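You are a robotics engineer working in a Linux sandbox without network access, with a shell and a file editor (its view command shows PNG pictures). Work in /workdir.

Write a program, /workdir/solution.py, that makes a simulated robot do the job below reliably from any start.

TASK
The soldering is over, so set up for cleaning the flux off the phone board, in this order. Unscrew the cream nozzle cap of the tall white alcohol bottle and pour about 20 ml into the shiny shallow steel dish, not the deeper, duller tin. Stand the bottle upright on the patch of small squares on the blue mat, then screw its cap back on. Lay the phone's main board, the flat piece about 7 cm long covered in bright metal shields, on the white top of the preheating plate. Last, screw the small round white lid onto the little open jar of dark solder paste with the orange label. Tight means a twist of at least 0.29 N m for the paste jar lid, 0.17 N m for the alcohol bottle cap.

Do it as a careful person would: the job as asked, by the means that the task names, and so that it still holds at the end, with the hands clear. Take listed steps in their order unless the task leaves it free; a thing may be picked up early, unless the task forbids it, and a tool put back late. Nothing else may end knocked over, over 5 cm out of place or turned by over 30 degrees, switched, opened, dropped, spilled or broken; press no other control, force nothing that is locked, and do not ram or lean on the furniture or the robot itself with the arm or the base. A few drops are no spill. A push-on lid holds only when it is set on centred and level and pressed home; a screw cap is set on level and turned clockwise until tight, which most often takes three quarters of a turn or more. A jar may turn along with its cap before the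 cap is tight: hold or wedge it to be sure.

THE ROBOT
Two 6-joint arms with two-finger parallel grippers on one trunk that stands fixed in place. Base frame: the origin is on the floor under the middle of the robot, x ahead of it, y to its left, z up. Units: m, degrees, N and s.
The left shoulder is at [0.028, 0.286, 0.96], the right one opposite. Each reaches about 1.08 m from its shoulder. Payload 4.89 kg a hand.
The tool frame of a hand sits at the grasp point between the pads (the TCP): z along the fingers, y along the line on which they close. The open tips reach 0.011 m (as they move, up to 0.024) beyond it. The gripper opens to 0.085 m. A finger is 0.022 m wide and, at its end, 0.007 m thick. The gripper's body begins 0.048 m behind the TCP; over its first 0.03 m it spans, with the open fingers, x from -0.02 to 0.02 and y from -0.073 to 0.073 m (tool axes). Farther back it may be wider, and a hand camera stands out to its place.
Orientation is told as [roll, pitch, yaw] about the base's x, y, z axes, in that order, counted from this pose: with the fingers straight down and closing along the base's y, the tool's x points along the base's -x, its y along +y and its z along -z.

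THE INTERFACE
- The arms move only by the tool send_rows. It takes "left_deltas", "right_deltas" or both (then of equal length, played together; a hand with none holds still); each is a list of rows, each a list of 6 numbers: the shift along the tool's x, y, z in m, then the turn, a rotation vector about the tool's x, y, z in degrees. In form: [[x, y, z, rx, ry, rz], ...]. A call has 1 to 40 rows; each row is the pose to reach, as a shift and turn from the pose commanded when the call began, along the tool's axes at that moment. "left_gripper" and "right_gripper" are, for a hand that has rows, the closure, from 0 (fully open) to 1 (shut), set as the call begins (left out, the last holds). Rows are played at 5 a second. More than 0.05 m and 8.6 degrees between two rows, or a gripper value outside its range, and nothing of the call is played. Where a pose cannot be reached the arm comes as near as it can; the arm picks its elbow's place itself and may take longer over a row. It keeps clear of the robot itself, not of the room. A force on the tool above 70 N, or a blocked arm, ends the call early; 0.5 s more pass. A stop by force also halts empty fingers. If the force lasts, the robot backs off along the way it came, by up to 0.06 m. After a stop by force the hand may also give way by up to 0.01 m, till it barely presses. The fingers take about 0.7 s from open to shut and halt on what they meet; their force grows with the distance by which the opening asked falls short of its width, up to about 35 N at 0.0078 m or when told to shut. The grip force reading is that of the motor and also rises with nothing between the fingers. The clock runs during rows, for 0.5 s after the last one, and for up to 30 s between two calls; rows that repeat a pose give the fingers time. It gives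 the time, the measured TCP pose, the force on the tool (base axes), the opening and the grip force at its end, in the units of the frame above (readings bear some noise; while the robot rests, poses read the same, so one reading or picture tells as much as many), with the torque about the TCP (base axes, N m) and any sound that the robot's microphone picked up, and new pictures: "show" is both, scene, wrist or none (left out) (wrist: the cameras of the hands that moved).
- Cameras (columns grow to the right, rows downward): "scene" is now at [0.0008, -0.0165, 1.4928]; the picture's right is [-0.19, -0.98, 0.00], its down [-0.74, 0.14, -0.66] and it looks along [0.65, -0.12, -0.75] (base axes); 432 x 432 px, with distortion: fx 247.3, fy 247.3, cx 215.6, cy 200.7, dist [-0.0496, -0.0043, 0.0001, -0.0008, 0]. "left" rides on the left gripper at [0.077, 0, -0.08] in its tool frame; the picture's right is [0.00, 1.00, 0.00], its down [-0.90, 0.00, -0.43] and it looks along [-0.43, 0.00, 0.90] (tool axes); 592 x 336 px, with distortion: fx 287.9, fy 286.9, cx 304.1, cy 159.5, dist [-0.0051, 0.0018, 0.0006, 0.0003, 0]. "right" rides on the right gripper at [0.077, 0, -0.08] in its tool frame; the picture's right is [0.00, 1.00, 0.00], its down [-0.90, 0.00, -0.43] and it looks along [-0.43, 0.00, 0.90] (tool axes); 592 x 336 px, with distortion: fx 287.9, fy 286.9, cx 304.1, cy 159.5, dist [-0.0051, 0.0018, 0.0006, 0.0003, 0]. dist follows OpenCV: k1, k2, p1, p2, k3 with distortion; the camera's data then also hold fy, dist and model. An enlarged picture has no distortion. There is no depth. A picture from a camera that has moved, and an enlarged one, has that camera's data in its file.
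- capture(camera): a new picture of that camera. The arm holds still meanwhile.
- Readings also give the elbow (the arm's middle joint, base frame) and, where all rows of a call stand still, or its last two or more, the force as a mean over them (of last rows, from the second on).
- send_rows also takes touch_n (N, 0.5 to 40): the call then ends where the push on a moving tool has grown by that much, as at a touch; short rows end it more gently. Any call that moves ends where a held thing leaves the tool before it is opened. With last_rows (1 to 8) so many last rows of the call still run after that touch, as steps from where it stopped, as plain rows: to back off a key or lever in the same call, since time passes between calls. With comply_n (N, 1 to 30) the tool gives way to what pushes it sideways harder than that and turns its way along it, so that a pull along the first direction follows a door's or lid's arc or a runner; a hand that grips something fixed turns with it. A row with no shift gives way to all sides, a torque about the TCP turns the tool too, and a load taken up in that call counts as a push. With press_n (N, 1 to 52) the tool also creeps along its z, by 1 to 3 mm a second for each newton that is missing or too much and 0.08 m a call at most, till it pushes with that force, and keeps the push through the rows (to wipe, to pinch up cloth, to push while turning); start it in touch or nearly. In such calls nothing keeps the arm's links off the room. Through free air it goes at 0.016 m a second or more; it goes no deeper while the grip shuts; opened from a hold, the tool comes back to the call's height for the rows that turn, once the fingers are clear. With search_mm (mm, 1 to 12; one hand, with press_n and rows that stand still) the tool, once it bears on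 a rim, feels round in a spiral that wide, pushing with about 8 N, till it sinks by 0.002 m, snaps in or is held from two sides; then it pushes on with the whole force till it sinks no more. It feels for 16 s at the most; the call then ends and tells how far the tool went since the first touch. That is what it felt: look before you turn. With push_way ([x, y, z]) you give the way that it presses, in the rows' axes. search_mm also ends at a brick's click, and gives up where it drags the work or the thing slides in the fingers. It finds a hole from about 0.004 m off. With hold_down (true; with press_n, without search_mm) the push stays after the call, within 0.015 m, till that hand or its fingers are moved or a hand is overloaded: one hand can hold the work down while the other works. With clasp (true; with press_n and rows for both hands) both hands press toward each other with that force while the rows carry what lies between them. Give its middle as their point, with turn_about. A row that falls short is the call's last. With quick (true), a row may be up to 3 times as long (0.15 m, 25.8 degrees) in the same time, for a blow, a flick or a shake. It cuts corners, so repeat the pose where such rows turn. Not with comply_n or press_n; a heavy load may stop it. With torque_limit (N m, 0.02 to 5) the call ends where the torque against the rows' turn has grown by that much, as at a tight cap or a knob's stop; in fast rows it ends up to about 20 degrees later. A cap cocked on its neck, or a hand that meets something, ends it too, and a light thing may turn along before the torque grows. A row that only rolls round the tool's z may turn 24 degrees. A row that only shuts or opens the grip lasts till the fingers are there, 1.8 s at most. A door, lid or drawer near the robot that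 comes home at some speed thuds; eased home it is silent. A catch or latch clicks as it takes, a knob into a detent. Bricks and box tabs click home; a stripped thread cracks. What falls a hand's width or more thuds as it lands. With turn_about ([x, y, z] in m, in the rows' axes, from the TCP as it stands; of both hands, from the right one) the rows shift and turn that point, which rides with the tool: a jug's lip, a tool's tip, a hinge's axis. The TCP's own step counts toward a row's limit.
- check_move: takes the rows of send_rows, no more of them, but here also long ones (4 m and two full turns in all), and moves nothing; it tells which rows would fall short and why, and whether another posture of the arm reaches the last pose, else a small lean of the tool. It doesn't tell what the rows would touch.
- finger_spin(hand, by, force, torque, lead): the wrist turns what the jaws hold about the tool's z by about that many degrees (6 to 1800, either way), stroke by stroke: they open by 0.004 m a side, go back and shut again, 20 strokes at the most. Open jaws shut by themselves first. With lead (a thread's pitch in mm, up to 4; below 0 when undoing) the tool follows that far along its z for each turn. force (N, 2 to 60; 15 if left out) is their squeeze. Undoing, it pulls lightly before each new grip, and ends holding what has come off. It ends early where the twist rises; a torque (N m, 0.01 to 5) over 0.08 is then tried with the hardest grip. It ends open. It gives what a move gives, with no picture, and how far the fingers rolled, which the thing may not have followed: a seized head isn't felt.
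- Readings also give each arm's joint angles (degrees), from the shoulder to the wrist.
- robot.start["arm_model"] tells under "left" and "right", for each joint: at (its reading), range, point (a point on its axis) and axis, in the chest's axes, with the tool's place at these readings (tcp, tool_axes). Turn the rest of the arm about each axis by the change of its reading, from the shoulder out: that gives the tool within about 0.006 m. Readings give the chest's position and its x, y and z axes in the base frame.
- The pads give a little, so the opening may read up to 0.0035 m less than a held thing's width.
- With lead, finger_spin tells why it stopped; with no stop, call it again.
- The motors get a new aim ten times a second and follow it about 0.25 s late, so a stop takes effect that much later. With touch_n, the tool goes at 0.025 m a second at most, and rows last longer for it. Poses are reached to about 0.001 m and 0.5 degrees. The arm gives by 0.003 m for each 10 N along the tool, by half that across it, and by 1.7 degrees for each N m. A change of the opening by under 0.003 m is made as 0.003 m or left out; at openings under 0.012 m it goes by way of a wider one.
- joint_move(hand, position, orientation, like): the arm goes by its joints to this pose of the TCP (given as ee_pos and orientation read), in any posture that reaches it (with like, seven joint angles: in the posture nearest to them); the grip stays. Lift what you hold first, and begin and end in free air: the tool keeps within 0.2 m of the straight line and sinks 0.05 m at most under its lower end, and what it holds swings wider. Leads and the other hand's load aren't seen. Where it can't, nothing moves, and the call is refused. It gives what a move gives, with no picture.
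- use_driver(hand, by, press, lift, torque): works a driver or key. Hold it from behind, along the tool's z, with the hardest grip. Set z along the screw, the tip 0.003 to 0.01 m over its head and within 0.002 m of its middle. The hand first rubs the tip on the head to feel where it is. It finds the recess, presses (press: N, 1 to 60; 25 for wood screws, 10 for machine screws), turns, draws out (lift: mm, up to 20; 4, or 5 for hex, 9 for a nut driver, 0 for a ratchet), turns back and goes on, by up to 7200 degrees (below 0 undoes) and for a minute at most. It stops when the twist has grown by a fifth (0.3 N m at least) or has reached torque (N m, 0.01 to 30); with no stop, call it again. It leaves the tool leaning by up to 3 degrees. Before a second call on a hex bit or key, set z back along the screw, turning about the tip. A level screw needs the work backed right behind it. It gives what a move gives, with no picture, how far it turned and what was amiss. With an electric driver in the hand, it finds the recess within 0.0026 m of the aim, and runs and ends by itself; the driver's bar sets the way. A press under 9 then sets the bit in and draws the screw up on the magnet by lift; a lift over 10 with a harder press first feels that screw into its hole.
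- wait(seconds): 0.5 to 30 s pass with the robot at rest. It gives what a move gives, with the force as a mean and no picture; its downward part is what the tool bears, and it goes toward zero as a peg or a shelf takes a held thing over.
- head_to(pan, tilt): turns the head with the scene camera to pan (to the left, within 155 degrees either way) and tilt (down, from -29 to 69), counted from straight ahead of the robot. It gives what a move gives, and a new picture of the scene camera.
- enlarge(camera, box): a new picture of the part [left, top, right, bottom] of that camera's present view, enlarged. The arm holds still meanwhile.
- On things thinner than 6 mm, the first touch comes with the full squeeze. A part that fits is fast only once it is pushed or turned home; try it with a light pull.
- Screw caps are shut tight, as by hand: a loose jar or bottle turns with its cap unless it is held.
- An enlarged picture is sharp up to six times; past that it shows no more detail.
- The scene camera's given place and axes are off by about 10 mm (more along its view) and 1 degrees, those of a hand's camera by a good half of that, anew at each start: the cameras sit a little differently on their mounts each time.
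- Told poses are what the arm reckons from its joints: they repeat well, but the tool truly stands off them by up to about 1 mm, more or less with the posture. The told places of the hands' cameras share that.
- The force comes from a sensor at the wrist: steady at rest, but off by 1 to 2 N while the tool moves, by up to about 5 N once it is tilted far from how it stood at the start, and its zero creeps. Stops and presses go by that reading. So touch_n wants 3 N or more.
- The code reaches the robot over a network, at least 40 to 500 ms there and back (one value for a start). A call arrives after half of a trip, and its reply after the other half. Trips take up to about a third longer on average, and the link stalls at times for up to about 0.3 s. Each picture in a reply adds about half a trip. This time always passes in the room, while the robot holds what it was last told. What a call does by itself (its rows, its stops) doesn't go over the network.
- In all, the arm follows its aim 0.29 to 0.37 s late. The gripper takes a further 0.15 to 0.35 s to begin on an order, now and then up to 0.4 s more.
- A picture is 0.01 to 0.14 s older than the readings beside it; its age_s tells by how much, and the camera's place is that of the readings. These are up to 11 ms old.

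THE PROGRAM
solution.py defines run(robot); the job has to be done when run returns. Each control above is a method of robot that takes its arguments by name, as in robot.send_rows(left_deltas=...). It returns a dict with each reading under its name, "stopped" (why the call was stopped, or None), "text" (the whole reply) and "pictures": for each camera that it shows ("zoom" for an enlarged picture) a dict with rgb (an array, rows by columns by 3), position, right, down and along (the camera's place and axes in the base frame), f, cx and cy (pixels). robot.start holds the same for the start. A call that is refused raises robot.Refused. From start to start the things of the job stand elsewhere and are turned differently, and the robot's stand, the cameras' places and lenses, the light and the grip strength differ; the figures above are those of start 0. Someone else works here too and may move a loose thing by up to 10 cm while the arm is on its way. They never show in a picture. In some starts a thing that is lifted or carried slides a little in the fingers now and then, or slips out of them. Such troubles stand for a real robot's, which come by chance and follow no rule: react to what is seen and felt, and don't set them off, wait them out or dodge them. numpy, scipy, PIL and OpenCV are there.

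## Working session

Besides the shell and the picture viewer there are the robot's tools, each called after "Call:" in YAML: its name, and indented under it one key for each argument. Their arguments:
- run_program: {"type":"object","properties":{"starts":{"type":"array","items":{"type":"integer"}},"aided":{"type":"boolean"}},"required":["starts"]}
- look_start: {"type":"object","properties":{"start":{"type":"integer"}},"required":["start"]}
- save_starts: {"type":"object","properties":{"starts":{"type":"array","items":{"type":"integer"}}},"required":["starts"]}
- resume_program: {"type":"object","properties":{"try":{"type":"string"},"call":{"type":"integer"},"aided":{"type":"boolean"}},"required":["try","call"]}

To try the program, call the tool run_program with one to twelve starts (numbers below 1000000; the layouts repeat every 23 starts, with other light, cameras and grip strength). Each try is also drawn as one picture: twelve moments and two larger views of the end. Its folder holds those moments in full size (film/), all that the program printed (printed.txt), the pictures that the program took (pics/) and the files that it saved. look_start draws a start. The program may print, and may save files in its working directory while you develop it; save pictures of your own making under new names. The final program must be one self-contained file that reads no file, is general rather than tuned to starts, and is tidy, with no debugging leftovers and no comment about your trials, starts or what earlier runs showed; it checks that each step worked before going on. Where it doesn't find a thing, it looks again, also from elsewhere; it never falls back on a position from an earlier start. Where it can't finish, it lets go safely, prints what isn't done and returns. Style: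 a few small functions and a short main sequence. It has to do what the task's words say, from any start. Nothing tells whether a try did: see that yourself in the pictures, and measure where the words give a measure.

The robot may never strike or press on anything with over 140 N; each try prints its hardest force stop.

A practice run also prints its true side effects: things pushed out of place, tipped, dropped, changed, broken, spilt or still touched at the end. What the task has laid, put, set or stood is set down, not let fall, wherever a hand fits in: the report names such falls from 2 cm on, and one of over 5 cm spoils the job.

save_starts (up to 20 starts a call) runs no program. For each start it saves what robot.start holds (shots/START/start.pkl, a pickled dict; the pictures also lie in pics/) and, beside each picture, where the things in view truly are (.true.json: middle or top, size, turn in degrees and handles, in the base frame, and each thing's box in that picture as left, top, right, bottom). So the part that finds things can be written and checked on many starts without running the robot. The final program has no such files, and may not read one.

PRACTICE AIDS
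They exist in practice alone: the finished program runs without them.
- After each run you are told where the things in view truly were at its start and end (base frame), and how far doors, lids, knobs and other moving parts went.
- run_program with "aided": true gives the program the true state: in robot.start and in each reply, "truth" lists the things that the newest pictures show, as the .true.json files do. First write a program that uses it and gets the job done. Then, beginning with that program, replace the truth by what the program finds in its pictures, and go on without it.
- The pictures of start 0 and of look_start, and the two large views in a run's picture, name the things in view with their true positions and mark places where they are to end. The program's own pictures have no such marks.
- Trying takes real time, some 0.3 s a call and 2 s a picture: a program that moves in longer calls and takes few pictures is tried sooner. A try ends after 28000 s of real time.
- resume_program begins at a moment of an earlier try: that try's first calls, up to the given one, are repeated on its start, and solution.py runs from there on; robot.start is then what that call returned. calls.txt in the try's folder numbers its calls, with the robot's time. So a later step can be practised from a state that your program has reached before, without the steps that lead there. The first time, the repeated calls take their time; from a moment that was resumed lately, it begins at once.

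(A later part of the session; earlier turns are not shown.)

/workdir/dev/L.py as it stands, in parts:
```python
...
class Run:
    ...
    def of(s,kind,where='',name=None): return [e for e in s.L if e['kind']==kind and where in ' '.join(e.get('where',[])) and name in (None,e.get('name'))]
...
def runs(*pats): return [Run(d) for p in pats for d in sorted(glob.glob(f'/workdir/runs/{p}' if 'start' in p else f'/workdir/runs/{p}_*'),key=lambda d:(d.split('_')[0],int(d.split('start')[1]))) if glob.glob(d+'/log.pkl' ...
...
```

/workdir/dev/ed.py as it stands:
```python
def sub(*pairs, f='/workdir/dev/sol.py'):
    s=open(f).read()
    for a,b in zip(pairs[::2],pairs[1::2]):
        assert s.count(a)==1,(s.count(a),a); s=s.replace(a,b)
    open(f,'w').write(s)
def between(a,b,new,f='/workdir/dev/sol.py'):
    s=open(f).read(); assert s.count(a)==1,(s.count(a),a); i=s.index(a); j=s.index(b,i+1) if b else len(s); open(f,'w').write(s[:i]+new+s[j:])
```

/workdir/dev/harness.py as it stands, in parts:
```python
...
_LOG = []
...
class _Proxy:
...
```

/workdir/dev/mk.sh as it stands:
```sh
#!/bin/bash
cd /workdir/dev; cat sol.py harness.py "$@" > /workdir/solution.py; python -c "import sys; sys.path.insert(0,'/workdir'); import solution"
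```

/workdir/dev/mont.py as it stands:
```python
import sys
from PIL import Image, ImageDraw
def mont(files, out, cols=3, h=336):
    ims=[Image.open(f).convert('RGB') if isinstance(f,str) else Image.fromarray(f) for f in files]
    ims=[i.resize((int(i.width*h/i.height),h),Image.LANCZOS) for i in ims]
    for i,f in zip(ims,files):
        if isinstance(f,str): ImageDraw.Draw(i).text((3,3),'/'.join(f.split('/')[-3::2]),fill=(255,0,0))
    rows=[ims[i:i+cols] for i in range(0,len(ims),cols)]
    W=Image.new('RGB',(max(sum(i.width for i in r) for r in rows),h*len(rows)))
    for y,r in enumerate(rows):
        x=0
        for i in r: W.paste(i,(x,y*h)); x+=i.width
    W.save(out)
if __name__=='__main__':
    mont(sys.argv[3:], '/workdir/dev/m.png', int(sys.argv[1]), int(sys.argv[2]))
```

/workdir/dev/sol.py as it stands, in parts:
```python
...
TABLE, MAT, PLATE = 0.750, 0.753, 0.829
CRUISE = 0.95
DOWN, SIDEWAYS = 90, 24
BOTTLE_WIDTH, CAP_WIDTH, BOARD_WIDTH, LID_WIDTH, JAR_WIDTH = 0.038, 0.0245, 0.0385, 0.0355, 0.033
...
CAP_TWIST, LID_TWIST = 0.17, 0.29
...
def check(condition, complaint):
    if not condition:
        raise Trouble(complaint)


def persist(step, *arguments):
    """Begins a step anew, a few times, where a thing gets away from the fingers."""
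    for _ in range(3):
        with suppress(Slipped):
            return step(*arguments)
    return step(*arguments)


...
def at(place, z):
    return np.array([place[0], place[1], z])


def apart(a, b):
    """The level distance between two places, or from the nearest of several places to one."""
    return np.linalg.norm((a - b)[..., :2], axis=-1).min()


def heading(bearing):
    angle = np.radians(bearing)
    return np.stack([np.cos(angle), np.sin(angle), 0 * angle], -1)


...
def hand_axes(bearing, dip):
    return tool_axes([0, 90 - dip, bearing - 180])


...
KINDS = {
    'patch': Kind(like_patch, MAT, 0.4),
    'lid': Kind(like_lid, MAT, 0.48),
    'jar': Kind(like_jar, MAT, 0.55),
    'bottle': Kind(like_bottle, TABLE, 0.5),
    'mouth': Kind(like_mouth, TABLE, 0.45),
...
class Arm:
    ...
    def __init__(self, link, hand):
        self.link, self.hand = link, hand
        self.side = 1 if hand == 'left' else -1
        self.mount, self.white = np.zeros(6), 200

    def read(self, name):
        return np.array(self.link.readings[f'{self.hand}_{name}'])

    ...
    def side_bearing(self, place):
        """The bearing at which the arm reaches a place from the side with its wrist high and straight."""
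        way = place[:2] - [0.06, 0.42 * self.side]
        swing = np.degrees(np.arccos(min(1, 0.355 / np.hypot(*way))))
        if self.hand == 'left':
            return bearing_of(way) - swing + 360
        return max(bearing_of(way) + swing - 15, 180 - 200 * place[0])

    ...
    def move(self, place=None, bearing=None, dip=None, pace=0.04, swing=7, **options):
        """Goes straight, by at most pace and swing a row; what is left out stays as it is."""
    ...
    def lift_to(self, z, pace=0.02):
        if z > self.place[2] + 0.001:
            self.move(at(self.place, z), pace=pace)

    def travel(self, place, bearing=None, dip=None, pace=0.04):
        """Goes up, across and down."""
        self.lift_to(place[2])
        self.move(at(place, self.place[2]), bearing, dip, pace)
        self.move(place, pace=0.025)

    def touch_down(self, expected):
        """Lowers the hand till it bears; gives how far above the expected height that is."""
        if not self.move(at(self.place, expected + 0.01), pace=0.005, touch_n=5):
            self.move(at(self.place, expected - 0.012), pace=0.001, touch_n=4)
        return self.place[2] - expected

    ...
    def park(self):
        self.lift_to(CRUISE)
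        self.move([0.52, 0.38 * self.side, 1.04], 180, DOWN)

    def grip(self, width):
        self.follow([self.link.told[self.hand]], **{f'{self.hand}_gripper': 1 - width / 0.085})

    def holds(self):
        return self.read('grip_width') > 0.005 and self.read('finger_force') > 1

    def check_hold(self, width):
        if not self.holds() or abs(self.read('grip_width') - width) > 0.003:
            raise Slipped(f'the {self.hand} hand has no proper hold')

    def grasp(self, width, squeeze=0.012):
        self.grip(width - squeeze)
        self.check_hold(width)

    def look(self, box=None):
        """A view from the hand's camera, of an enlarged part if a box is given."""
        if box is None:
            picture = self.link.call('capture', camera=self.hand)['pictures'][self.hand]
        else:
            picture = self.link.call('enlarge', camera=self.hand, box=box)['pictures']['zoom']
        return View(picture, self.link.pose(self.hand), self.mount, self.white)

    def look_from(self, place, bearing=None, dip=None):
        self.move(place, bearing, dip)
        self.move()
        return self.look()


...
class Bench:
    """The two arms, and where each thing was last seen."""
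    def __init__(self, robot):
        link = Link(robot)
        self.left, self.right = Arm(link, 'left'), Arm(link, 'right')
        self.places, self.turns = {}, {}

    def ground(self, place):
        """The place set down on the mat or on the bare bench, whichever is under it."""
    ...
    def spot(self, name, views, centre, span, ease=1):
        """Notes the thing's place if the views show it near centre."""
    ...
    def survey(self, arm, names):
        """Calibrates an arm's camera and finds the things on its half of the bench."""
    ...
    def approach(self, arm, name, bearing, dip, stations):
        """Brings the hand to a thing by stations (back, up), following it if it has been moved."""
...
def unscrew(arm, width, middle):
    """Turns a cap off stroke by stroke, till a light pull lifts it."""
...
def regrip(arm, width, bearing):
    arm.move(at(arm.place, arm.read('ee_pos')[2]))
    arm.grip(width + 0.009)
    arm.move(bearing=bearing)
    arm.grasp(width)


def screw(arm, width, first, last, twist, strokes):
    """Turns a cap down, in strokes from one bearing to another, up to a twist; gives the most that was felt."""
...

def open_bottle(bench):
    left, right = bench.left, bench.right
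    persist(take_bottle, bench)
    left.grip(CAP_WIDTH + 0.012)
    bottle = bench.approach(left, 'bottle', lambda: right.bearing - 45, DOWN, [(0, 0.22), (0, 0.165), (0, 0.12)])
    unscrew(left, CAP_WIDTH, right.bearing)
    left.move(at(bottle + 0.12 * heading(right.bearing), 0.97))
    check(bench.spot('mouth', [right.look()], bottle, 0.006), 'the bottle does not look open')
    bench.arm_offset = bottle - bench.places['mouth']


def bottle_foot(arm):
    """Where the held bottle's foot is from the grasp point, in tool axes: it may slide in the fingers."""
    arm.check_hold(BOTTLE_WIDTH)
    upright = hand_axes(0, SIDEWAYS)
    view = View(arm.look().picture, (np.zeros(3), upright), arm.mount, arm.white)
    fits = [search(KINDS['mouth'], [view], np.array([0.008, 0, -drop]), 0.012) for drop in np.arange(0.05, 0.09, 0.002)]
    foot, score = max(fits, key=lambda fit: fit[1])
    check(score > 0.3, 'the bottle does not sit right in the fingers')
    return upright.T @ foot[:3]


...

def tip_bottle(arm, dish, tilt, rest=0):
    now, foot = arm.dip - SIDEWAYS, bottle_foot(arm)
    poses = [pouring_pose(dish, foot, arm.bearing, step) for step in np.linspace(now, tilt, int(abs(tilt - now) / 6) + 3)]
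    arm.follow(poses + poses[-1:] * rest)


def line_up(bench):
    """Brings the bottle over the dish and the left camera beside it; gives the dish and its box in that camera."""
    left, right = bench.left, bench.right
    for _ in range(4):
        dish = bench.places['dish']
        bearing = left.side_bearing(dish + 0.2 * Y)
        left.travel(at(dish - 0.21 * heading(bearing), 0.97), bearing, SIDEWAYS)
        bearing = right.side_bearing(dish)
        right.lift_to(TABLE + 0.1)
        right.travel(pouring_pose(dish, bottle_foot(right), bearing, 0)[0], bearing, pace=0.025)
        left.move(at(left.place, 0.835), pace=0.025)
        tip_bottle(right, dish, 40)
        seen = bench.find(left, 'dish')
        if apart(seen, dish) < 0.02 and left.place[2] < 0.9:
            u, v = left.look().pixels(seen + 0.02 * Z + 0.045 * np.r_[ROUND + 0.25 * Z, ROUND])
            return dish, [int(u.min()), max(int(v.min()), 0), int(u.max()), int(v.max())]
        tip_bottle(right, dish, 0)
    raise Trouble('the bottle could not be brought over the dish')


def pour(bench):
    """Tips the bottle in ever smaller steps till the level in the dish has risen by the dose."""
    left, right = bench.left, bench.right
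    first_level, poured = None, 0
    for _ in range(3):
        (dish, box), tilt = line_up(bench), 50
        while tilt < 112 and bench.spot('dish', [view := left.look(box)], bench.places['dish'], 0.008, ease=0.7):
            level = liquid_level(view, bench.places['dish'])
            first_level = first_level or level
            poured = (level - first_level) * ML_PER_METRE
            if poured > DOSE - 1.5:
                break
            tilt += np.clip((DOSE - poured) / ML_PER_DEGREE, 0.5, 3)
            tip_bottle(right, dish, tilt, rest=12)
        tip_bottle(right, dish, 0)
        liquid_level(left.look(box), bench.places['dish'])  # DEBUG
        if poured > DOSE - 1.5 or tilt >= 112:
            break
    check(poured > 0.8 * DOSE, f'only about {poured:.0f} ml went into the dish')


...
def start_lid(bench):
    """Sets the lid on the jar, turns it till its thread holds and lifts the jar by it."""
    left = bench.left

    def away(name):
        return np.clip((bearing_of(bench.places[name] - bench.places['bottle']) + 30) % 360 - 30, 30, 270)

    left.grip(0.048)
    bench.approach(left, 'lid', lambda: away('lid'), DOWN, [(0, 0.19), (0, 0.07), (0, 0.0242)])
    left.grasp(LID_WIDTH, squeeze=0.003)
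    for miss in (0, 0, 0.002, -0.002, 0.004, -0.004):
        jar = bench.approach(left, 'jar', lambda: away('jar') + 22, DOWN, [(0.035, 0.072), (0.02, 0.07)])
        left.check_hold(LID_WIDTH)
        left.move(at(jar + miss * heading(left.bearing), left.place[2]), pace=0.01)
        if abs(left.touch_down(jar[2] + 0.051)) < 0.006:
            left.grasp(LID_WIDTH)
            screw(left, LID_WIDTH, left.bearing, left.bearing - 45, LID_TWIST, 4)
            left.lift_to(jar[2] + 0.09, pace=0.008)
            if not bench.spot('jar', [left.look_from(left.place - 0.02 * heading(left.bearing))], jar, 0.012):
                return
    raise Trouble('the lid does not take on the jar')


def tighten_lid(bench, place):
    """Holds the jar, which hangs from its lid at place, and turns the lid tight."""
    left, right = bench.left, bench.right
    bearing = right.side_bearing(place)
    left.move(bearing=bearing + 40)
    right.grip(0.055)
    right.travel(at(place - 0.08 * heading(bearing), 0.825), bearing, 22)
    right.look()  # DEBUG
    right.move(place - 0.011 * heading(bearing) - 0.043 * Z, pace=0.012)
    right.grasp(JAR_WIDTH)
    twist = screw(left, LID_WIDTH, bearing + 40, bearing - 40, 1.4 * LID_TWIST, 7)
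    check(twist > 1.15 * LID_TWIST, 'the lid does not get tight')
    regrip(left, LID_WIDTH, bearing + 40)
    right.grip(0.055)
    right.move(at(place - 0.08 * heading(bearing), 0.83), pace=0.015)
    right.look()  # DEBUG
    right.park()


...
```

```bash
cd /workdir/dev; cp sol.py sol_027.py; python - <<'E'
from ed import *
import re
s=open('sol.py').read(); s=''.join(l for l in s.splitlines(True) if '# DEBUG' not in l); open('sol.py','w').write(s)
sub("""        self.places, self.turns = {}, {}
""","""        self.places, self.turns = {}, {}
        self.arm_offset = np.zeros(3)
""",
"""        self.mount, self.white = np.zeros(6), 200

    def read""","""        self.mount, self.white = np.zeros(6), 200
        self.last_grasp = None

    def read""",
"""        self.grip(width - squeeze)
        self.check_hold(width)
""","""        self.last_grasp = self.place, self.bearing, self.dip
        self.grip(width - squeeze)
        self.check_hold(width)
""",
"check(score > 0.3, 'the bottle does not sit","check(score > KINDS['mouth'].enough, 'the bottle does not sit",
"Where the held bottle's foot is from the grasp point, in tool axes: it may slide in the fingers.","Where the foot of the upright bottle is, in tool axes: it may have slid in the fingers.",
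"""def tip_bottle(arm, dish, tilt, rest=0):
    now, foot = arm.dip - SIDEWAYS, bottle_foot(arm)
""","""def tip_bottle(arm, dish, foot, tilt, rest=0):
    now = arm.dip - SIDEWAYS
""",
'''beside it; gives the dish and its box in that camera."""''','''beside it; gives the dish, the foot and the dish's box."""''',
"""        tip_bottle(right, dish, 40)
""","""        foot = bottle_foot(right)
        tip_bottle(right, dish, foot, 40)
""",
"return dish, [int(u.min())","return dish, foot, [int(u.min())",
"""        tip_bottle(right, dish, 0)
    raise""","""        tip_bottle(right, dish, foot, 0)
    raise""",
"(dish, box), tilt","(dish, foot, box), tilt",
"""tip_bottle(right, dish, tilt, rest=12)
        tip_bottle(right, dish, 0)""","""tip_bottle(right, dish, foot, tilt, rest=12)
        tip_bottle(right, dish, foot, 0)""")
between("def open_bottle(bench):","def bottle_foot",'''def take_cap(bench):
    left, right = bench.left, bench.right
    left.grip(CAP_WIDTH + 0.012)
    bench.approach(left, 'bottle', lambda: right.bearing - 45, DOWN, [(0, 0.22), (0, 0.165), (0, 0.12)])
    unscrew(left, CAP_WIDTH, right.bearing)


def open_bottle(bench):
    left, right = bench.left, bench.right
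    persist(take_bottle, bench)
    persist(take_cap, bench)
    bottle = bench.places['bottle']
    left.move(at(bottle + 0.12 * heading(right.bearing), 0.97))
    check(bench.spot('mouth', [right.look()], bottle, 0.006), 'the bottle does not look open')
    bench.arm_offset = bottle - bench.places['mouth']


''')
between("def tighten_lid(bench, place):",None,'''def way_past_bottle(bench):
    """The way from the jar's place to one that the right arm can reach clear of the bottle and the plate."""
    jar, bottle, patch = (bench.places[name] for name in ('jar', 'bottle', 'patch'))
    along, nearer = heading(bench.right.side_bearing(jar) + np.array([6, 96]))
    gap = (jar - bottle) @ nearer
    side = -1 if gap < 0 and bottle[0] < patch[0] + 0.008 else 1
    detour = [bottle + 0.11 * along] if side * gap < 0 else []
    return [jar, *detour, jar + (0.11 * side - gap) * nearer]


def tighten_lid(bench):
    """Holds the jar, which hangs from its lid in the left hand, and turns the lid tight."""
    left, right = bench.left, bench.right
    place, bearing = left.place, right.side_bearing(left.place) + 6
    beside = place - 0.08 * heading(bearing) - 0.018 * Z
    left.move(bearing=bearing + 40)
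    right.grip(0.055)
    right.travel(beside, bearing, 22)
    right.move(place - 0.011 * heading(bearing) - 0.043 * Z, pace=0.012)
    right.grasp(JAR_WIDTH)
    twist = screw(left, LID_WIDTH, bearing + 40, bearing - 40, 1.4 * LID_TWIST, 7)
    check(twist > 1.15 * LID_TWIST, 'the lid does not get tight')
    regrip(left, LID_WIDTH, bearing + 40)
    right.grip(0.055)
    right.move(beside, pace=0.015)
    right.park()


def close_jar(bench):
    left = bench.left
    persist(start_lid, bench)
    jar, turn, way = bench.places['jar'], left.bearing, way_past_bottle(bench)
    for place in way[1:]:
        left.move(at(place, left.place[2]), pace=0.02)
    tighten_lid(bench)
    left.move(bearing=turn)
    for place in way[-2::-1]:
        left.move(at(place, left.place[2]), pace=0.02)
    check(abs(left.touch_down(jar[2] + 0.05)) < 0.008, 'the jar does not come down on the mat')
    left.grip(0.05)
    check(bench.spot('lid', [left.look_from(left.place + 0.06 * Z)], jar + 0.026 * Z, 0.01, ease=0.55),
          'the jar does not stand with its lid on')
    left.park()


def look_round(bench):
    bench.left.park()
    bench.right.park()
    bench.survey(bench.left, ['patch', 'lid', 'jar'])
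    bench.survey(bench.right, ['bottle', 'dish', 'board', 'plate'])


def let_go(arm, other):
    """Sets what the hand alone holds down where it took it, and takes the hand away."""
    shared = other.holds() and apart(arm.place, other.place) < 0.03
    if arm.holds() and not shared and arm.read('finger_force') > 8:
        place, bearing, dip = arm.last_grasp
        if apart(arm.place, place) > 0.01:
            arm.move(arm.place + 0.04 * Z, dip=dip)
            arm.travel(at(place, CRUISE), bearing)
        arm.move(at(arm.place, TABLE + 0.014), pace=0.005, touch_n=5)
    arm.grip(min(arm.read('grip_width') + 0.02, 0.085))
    arm.move(arm.place - 0.07 * hand_axes(arm.bearing, arm.dip)[:, 2], pace=0.015)
    arm.park()


def run(robot):
    bench = Bench(robot)
    steps = [look_round, open_bottle, pour, stand_bottle, cap_bottle, lay_board, close_jar]
    for done, step in enumerate(steps):
        try:
            step(bench)
        except (Trouble, robot.Refused) as trouble:
            print(f'Stopped: {trouble}. Not done:', ', '.join(rest.__name__.replace('_', ' ') for rest in steps[done:]))
            for arms in itertools.permutations([bench.right, bench.left]):
                with suppress(Trouble, robot.Refused):
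                    let_go(*arms)
            return
    print('The bench is set up.')
''')
sub("left.lift_to(jar[2] + 0.09, pace=0.008)","left.lift_to(jar[2] + 0.095, pace=0.008)")
E
python - <<'E'
from L import *
r=runs('027_start5')[0]
print(sorted(set((e['where'][1].split(':')[0],round(e['R']['right_finger_force'])) for e in r.of('call','lay_board') if len(e['where'])>1)))
print([(round(e['R']['right_finger_force']),round(e['R']['right_grip_width']*1000)) for e in r.of('call','slide_board')])
print([(round(e['R']['left_finger_force'])) for e in r.of('call','start_lid')])
E
```

```text
[('carry_board', 0), ('carry_board', 3), ('carry_board', 4), ('carry_board', 30), ('feel_edge', 0), ('grip', 0), ('lift_to', 0), ('look_from', 0), ('park', 0)]
[(0, 48), (0, 48), (0, 48), (0, 48), (0, 48), (0, 48), (0, 48), (0, 48), (0, 48), (0, 48), (0, 48), (0, 48), (0, 48), (0, 48), (3, 38), (3, 38), (0, 48), (0, 48), (0, 48), (0, 48), (0, 48), (0, 48), (0, 48), (0, 48), (0, 48), (0, 48), (0, 48), (0, 48), (0, 48), (0, 48), (4, 38), (4, 38), (3, 38), (3, 38), (0, 48), (0, 48), (0, 48), (0, 48), (0, 48), (0, 48), (0, 48), (0, 48), (0, 48), (0, 48)]
[0, 0, 0, 0, 0, 0, 0, 0, 0, 13, 13, 13, 13, 13, 14, 14, 14, 13, 13, 13, 13, 41, 42, 42, 42, 41, 0, 0, 44, 44, 44, 44, 44, 0, 0, 44, 43, 44, 44, 44, 0, 0, 44, 44, 44, 43, 44, 43, 44, 44]
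```

```bash
cd /workdir/dev; python - <<'E'
from L import *
for r in runs('027','024'):
    a=[e['R']['right_finger_force'] for e in r.of('call','slide_board')]; b=[e['R']['left_finger_force'] for e in r.of('call','start_lid') if e['R']['left_finger_force']>1]
    if a and b: print(r.id,max(a),min(b),max(b))
from ed import *
sub("self.read('finger_force') > 1\n","self.read('finger_force') > 6\n"," and arm.read('finger_force') > 8","")
sub("def run(robot):\n","""_let_go = let_go
def let_go(arm, other):
    if arm.hand == 'right':
        print('AT', _Proxy.n, [f'{f.name}:{f.lineno}' for f in _tb.extract_tb(_sys.exc_info()[2])][1:])
        _LOG.append(dict(kind='exc', n=_Proxy.n, value=_tb.format_exc()))
    _let_go(arm, other)
def run(robot):
""",f='harness.py')
E
./mk.sh
```

```text
027_start5 4.0 12.9 44.4
027_start7 2.9 13.0 35.1
027_start10 2.8 17.4 37.5
027_start11 3.9 15.7 41.2
027_start13 2.7 10.8 43.3
027_start14 2.2 12.7 45.1
027_start15 4.1 19.2 43.7
024_start2 2.6 14.9 40.3
024_start8 2.0 9.5 31.2
024_start9 3.8 14.2 45.4
```

```bash
cd /workdir/dev; sed -i "s/self.read('finger_force') > 6/self.read('finger_force') > 5/" sol.py; ./mk.sh
```

```text
(no output)
```

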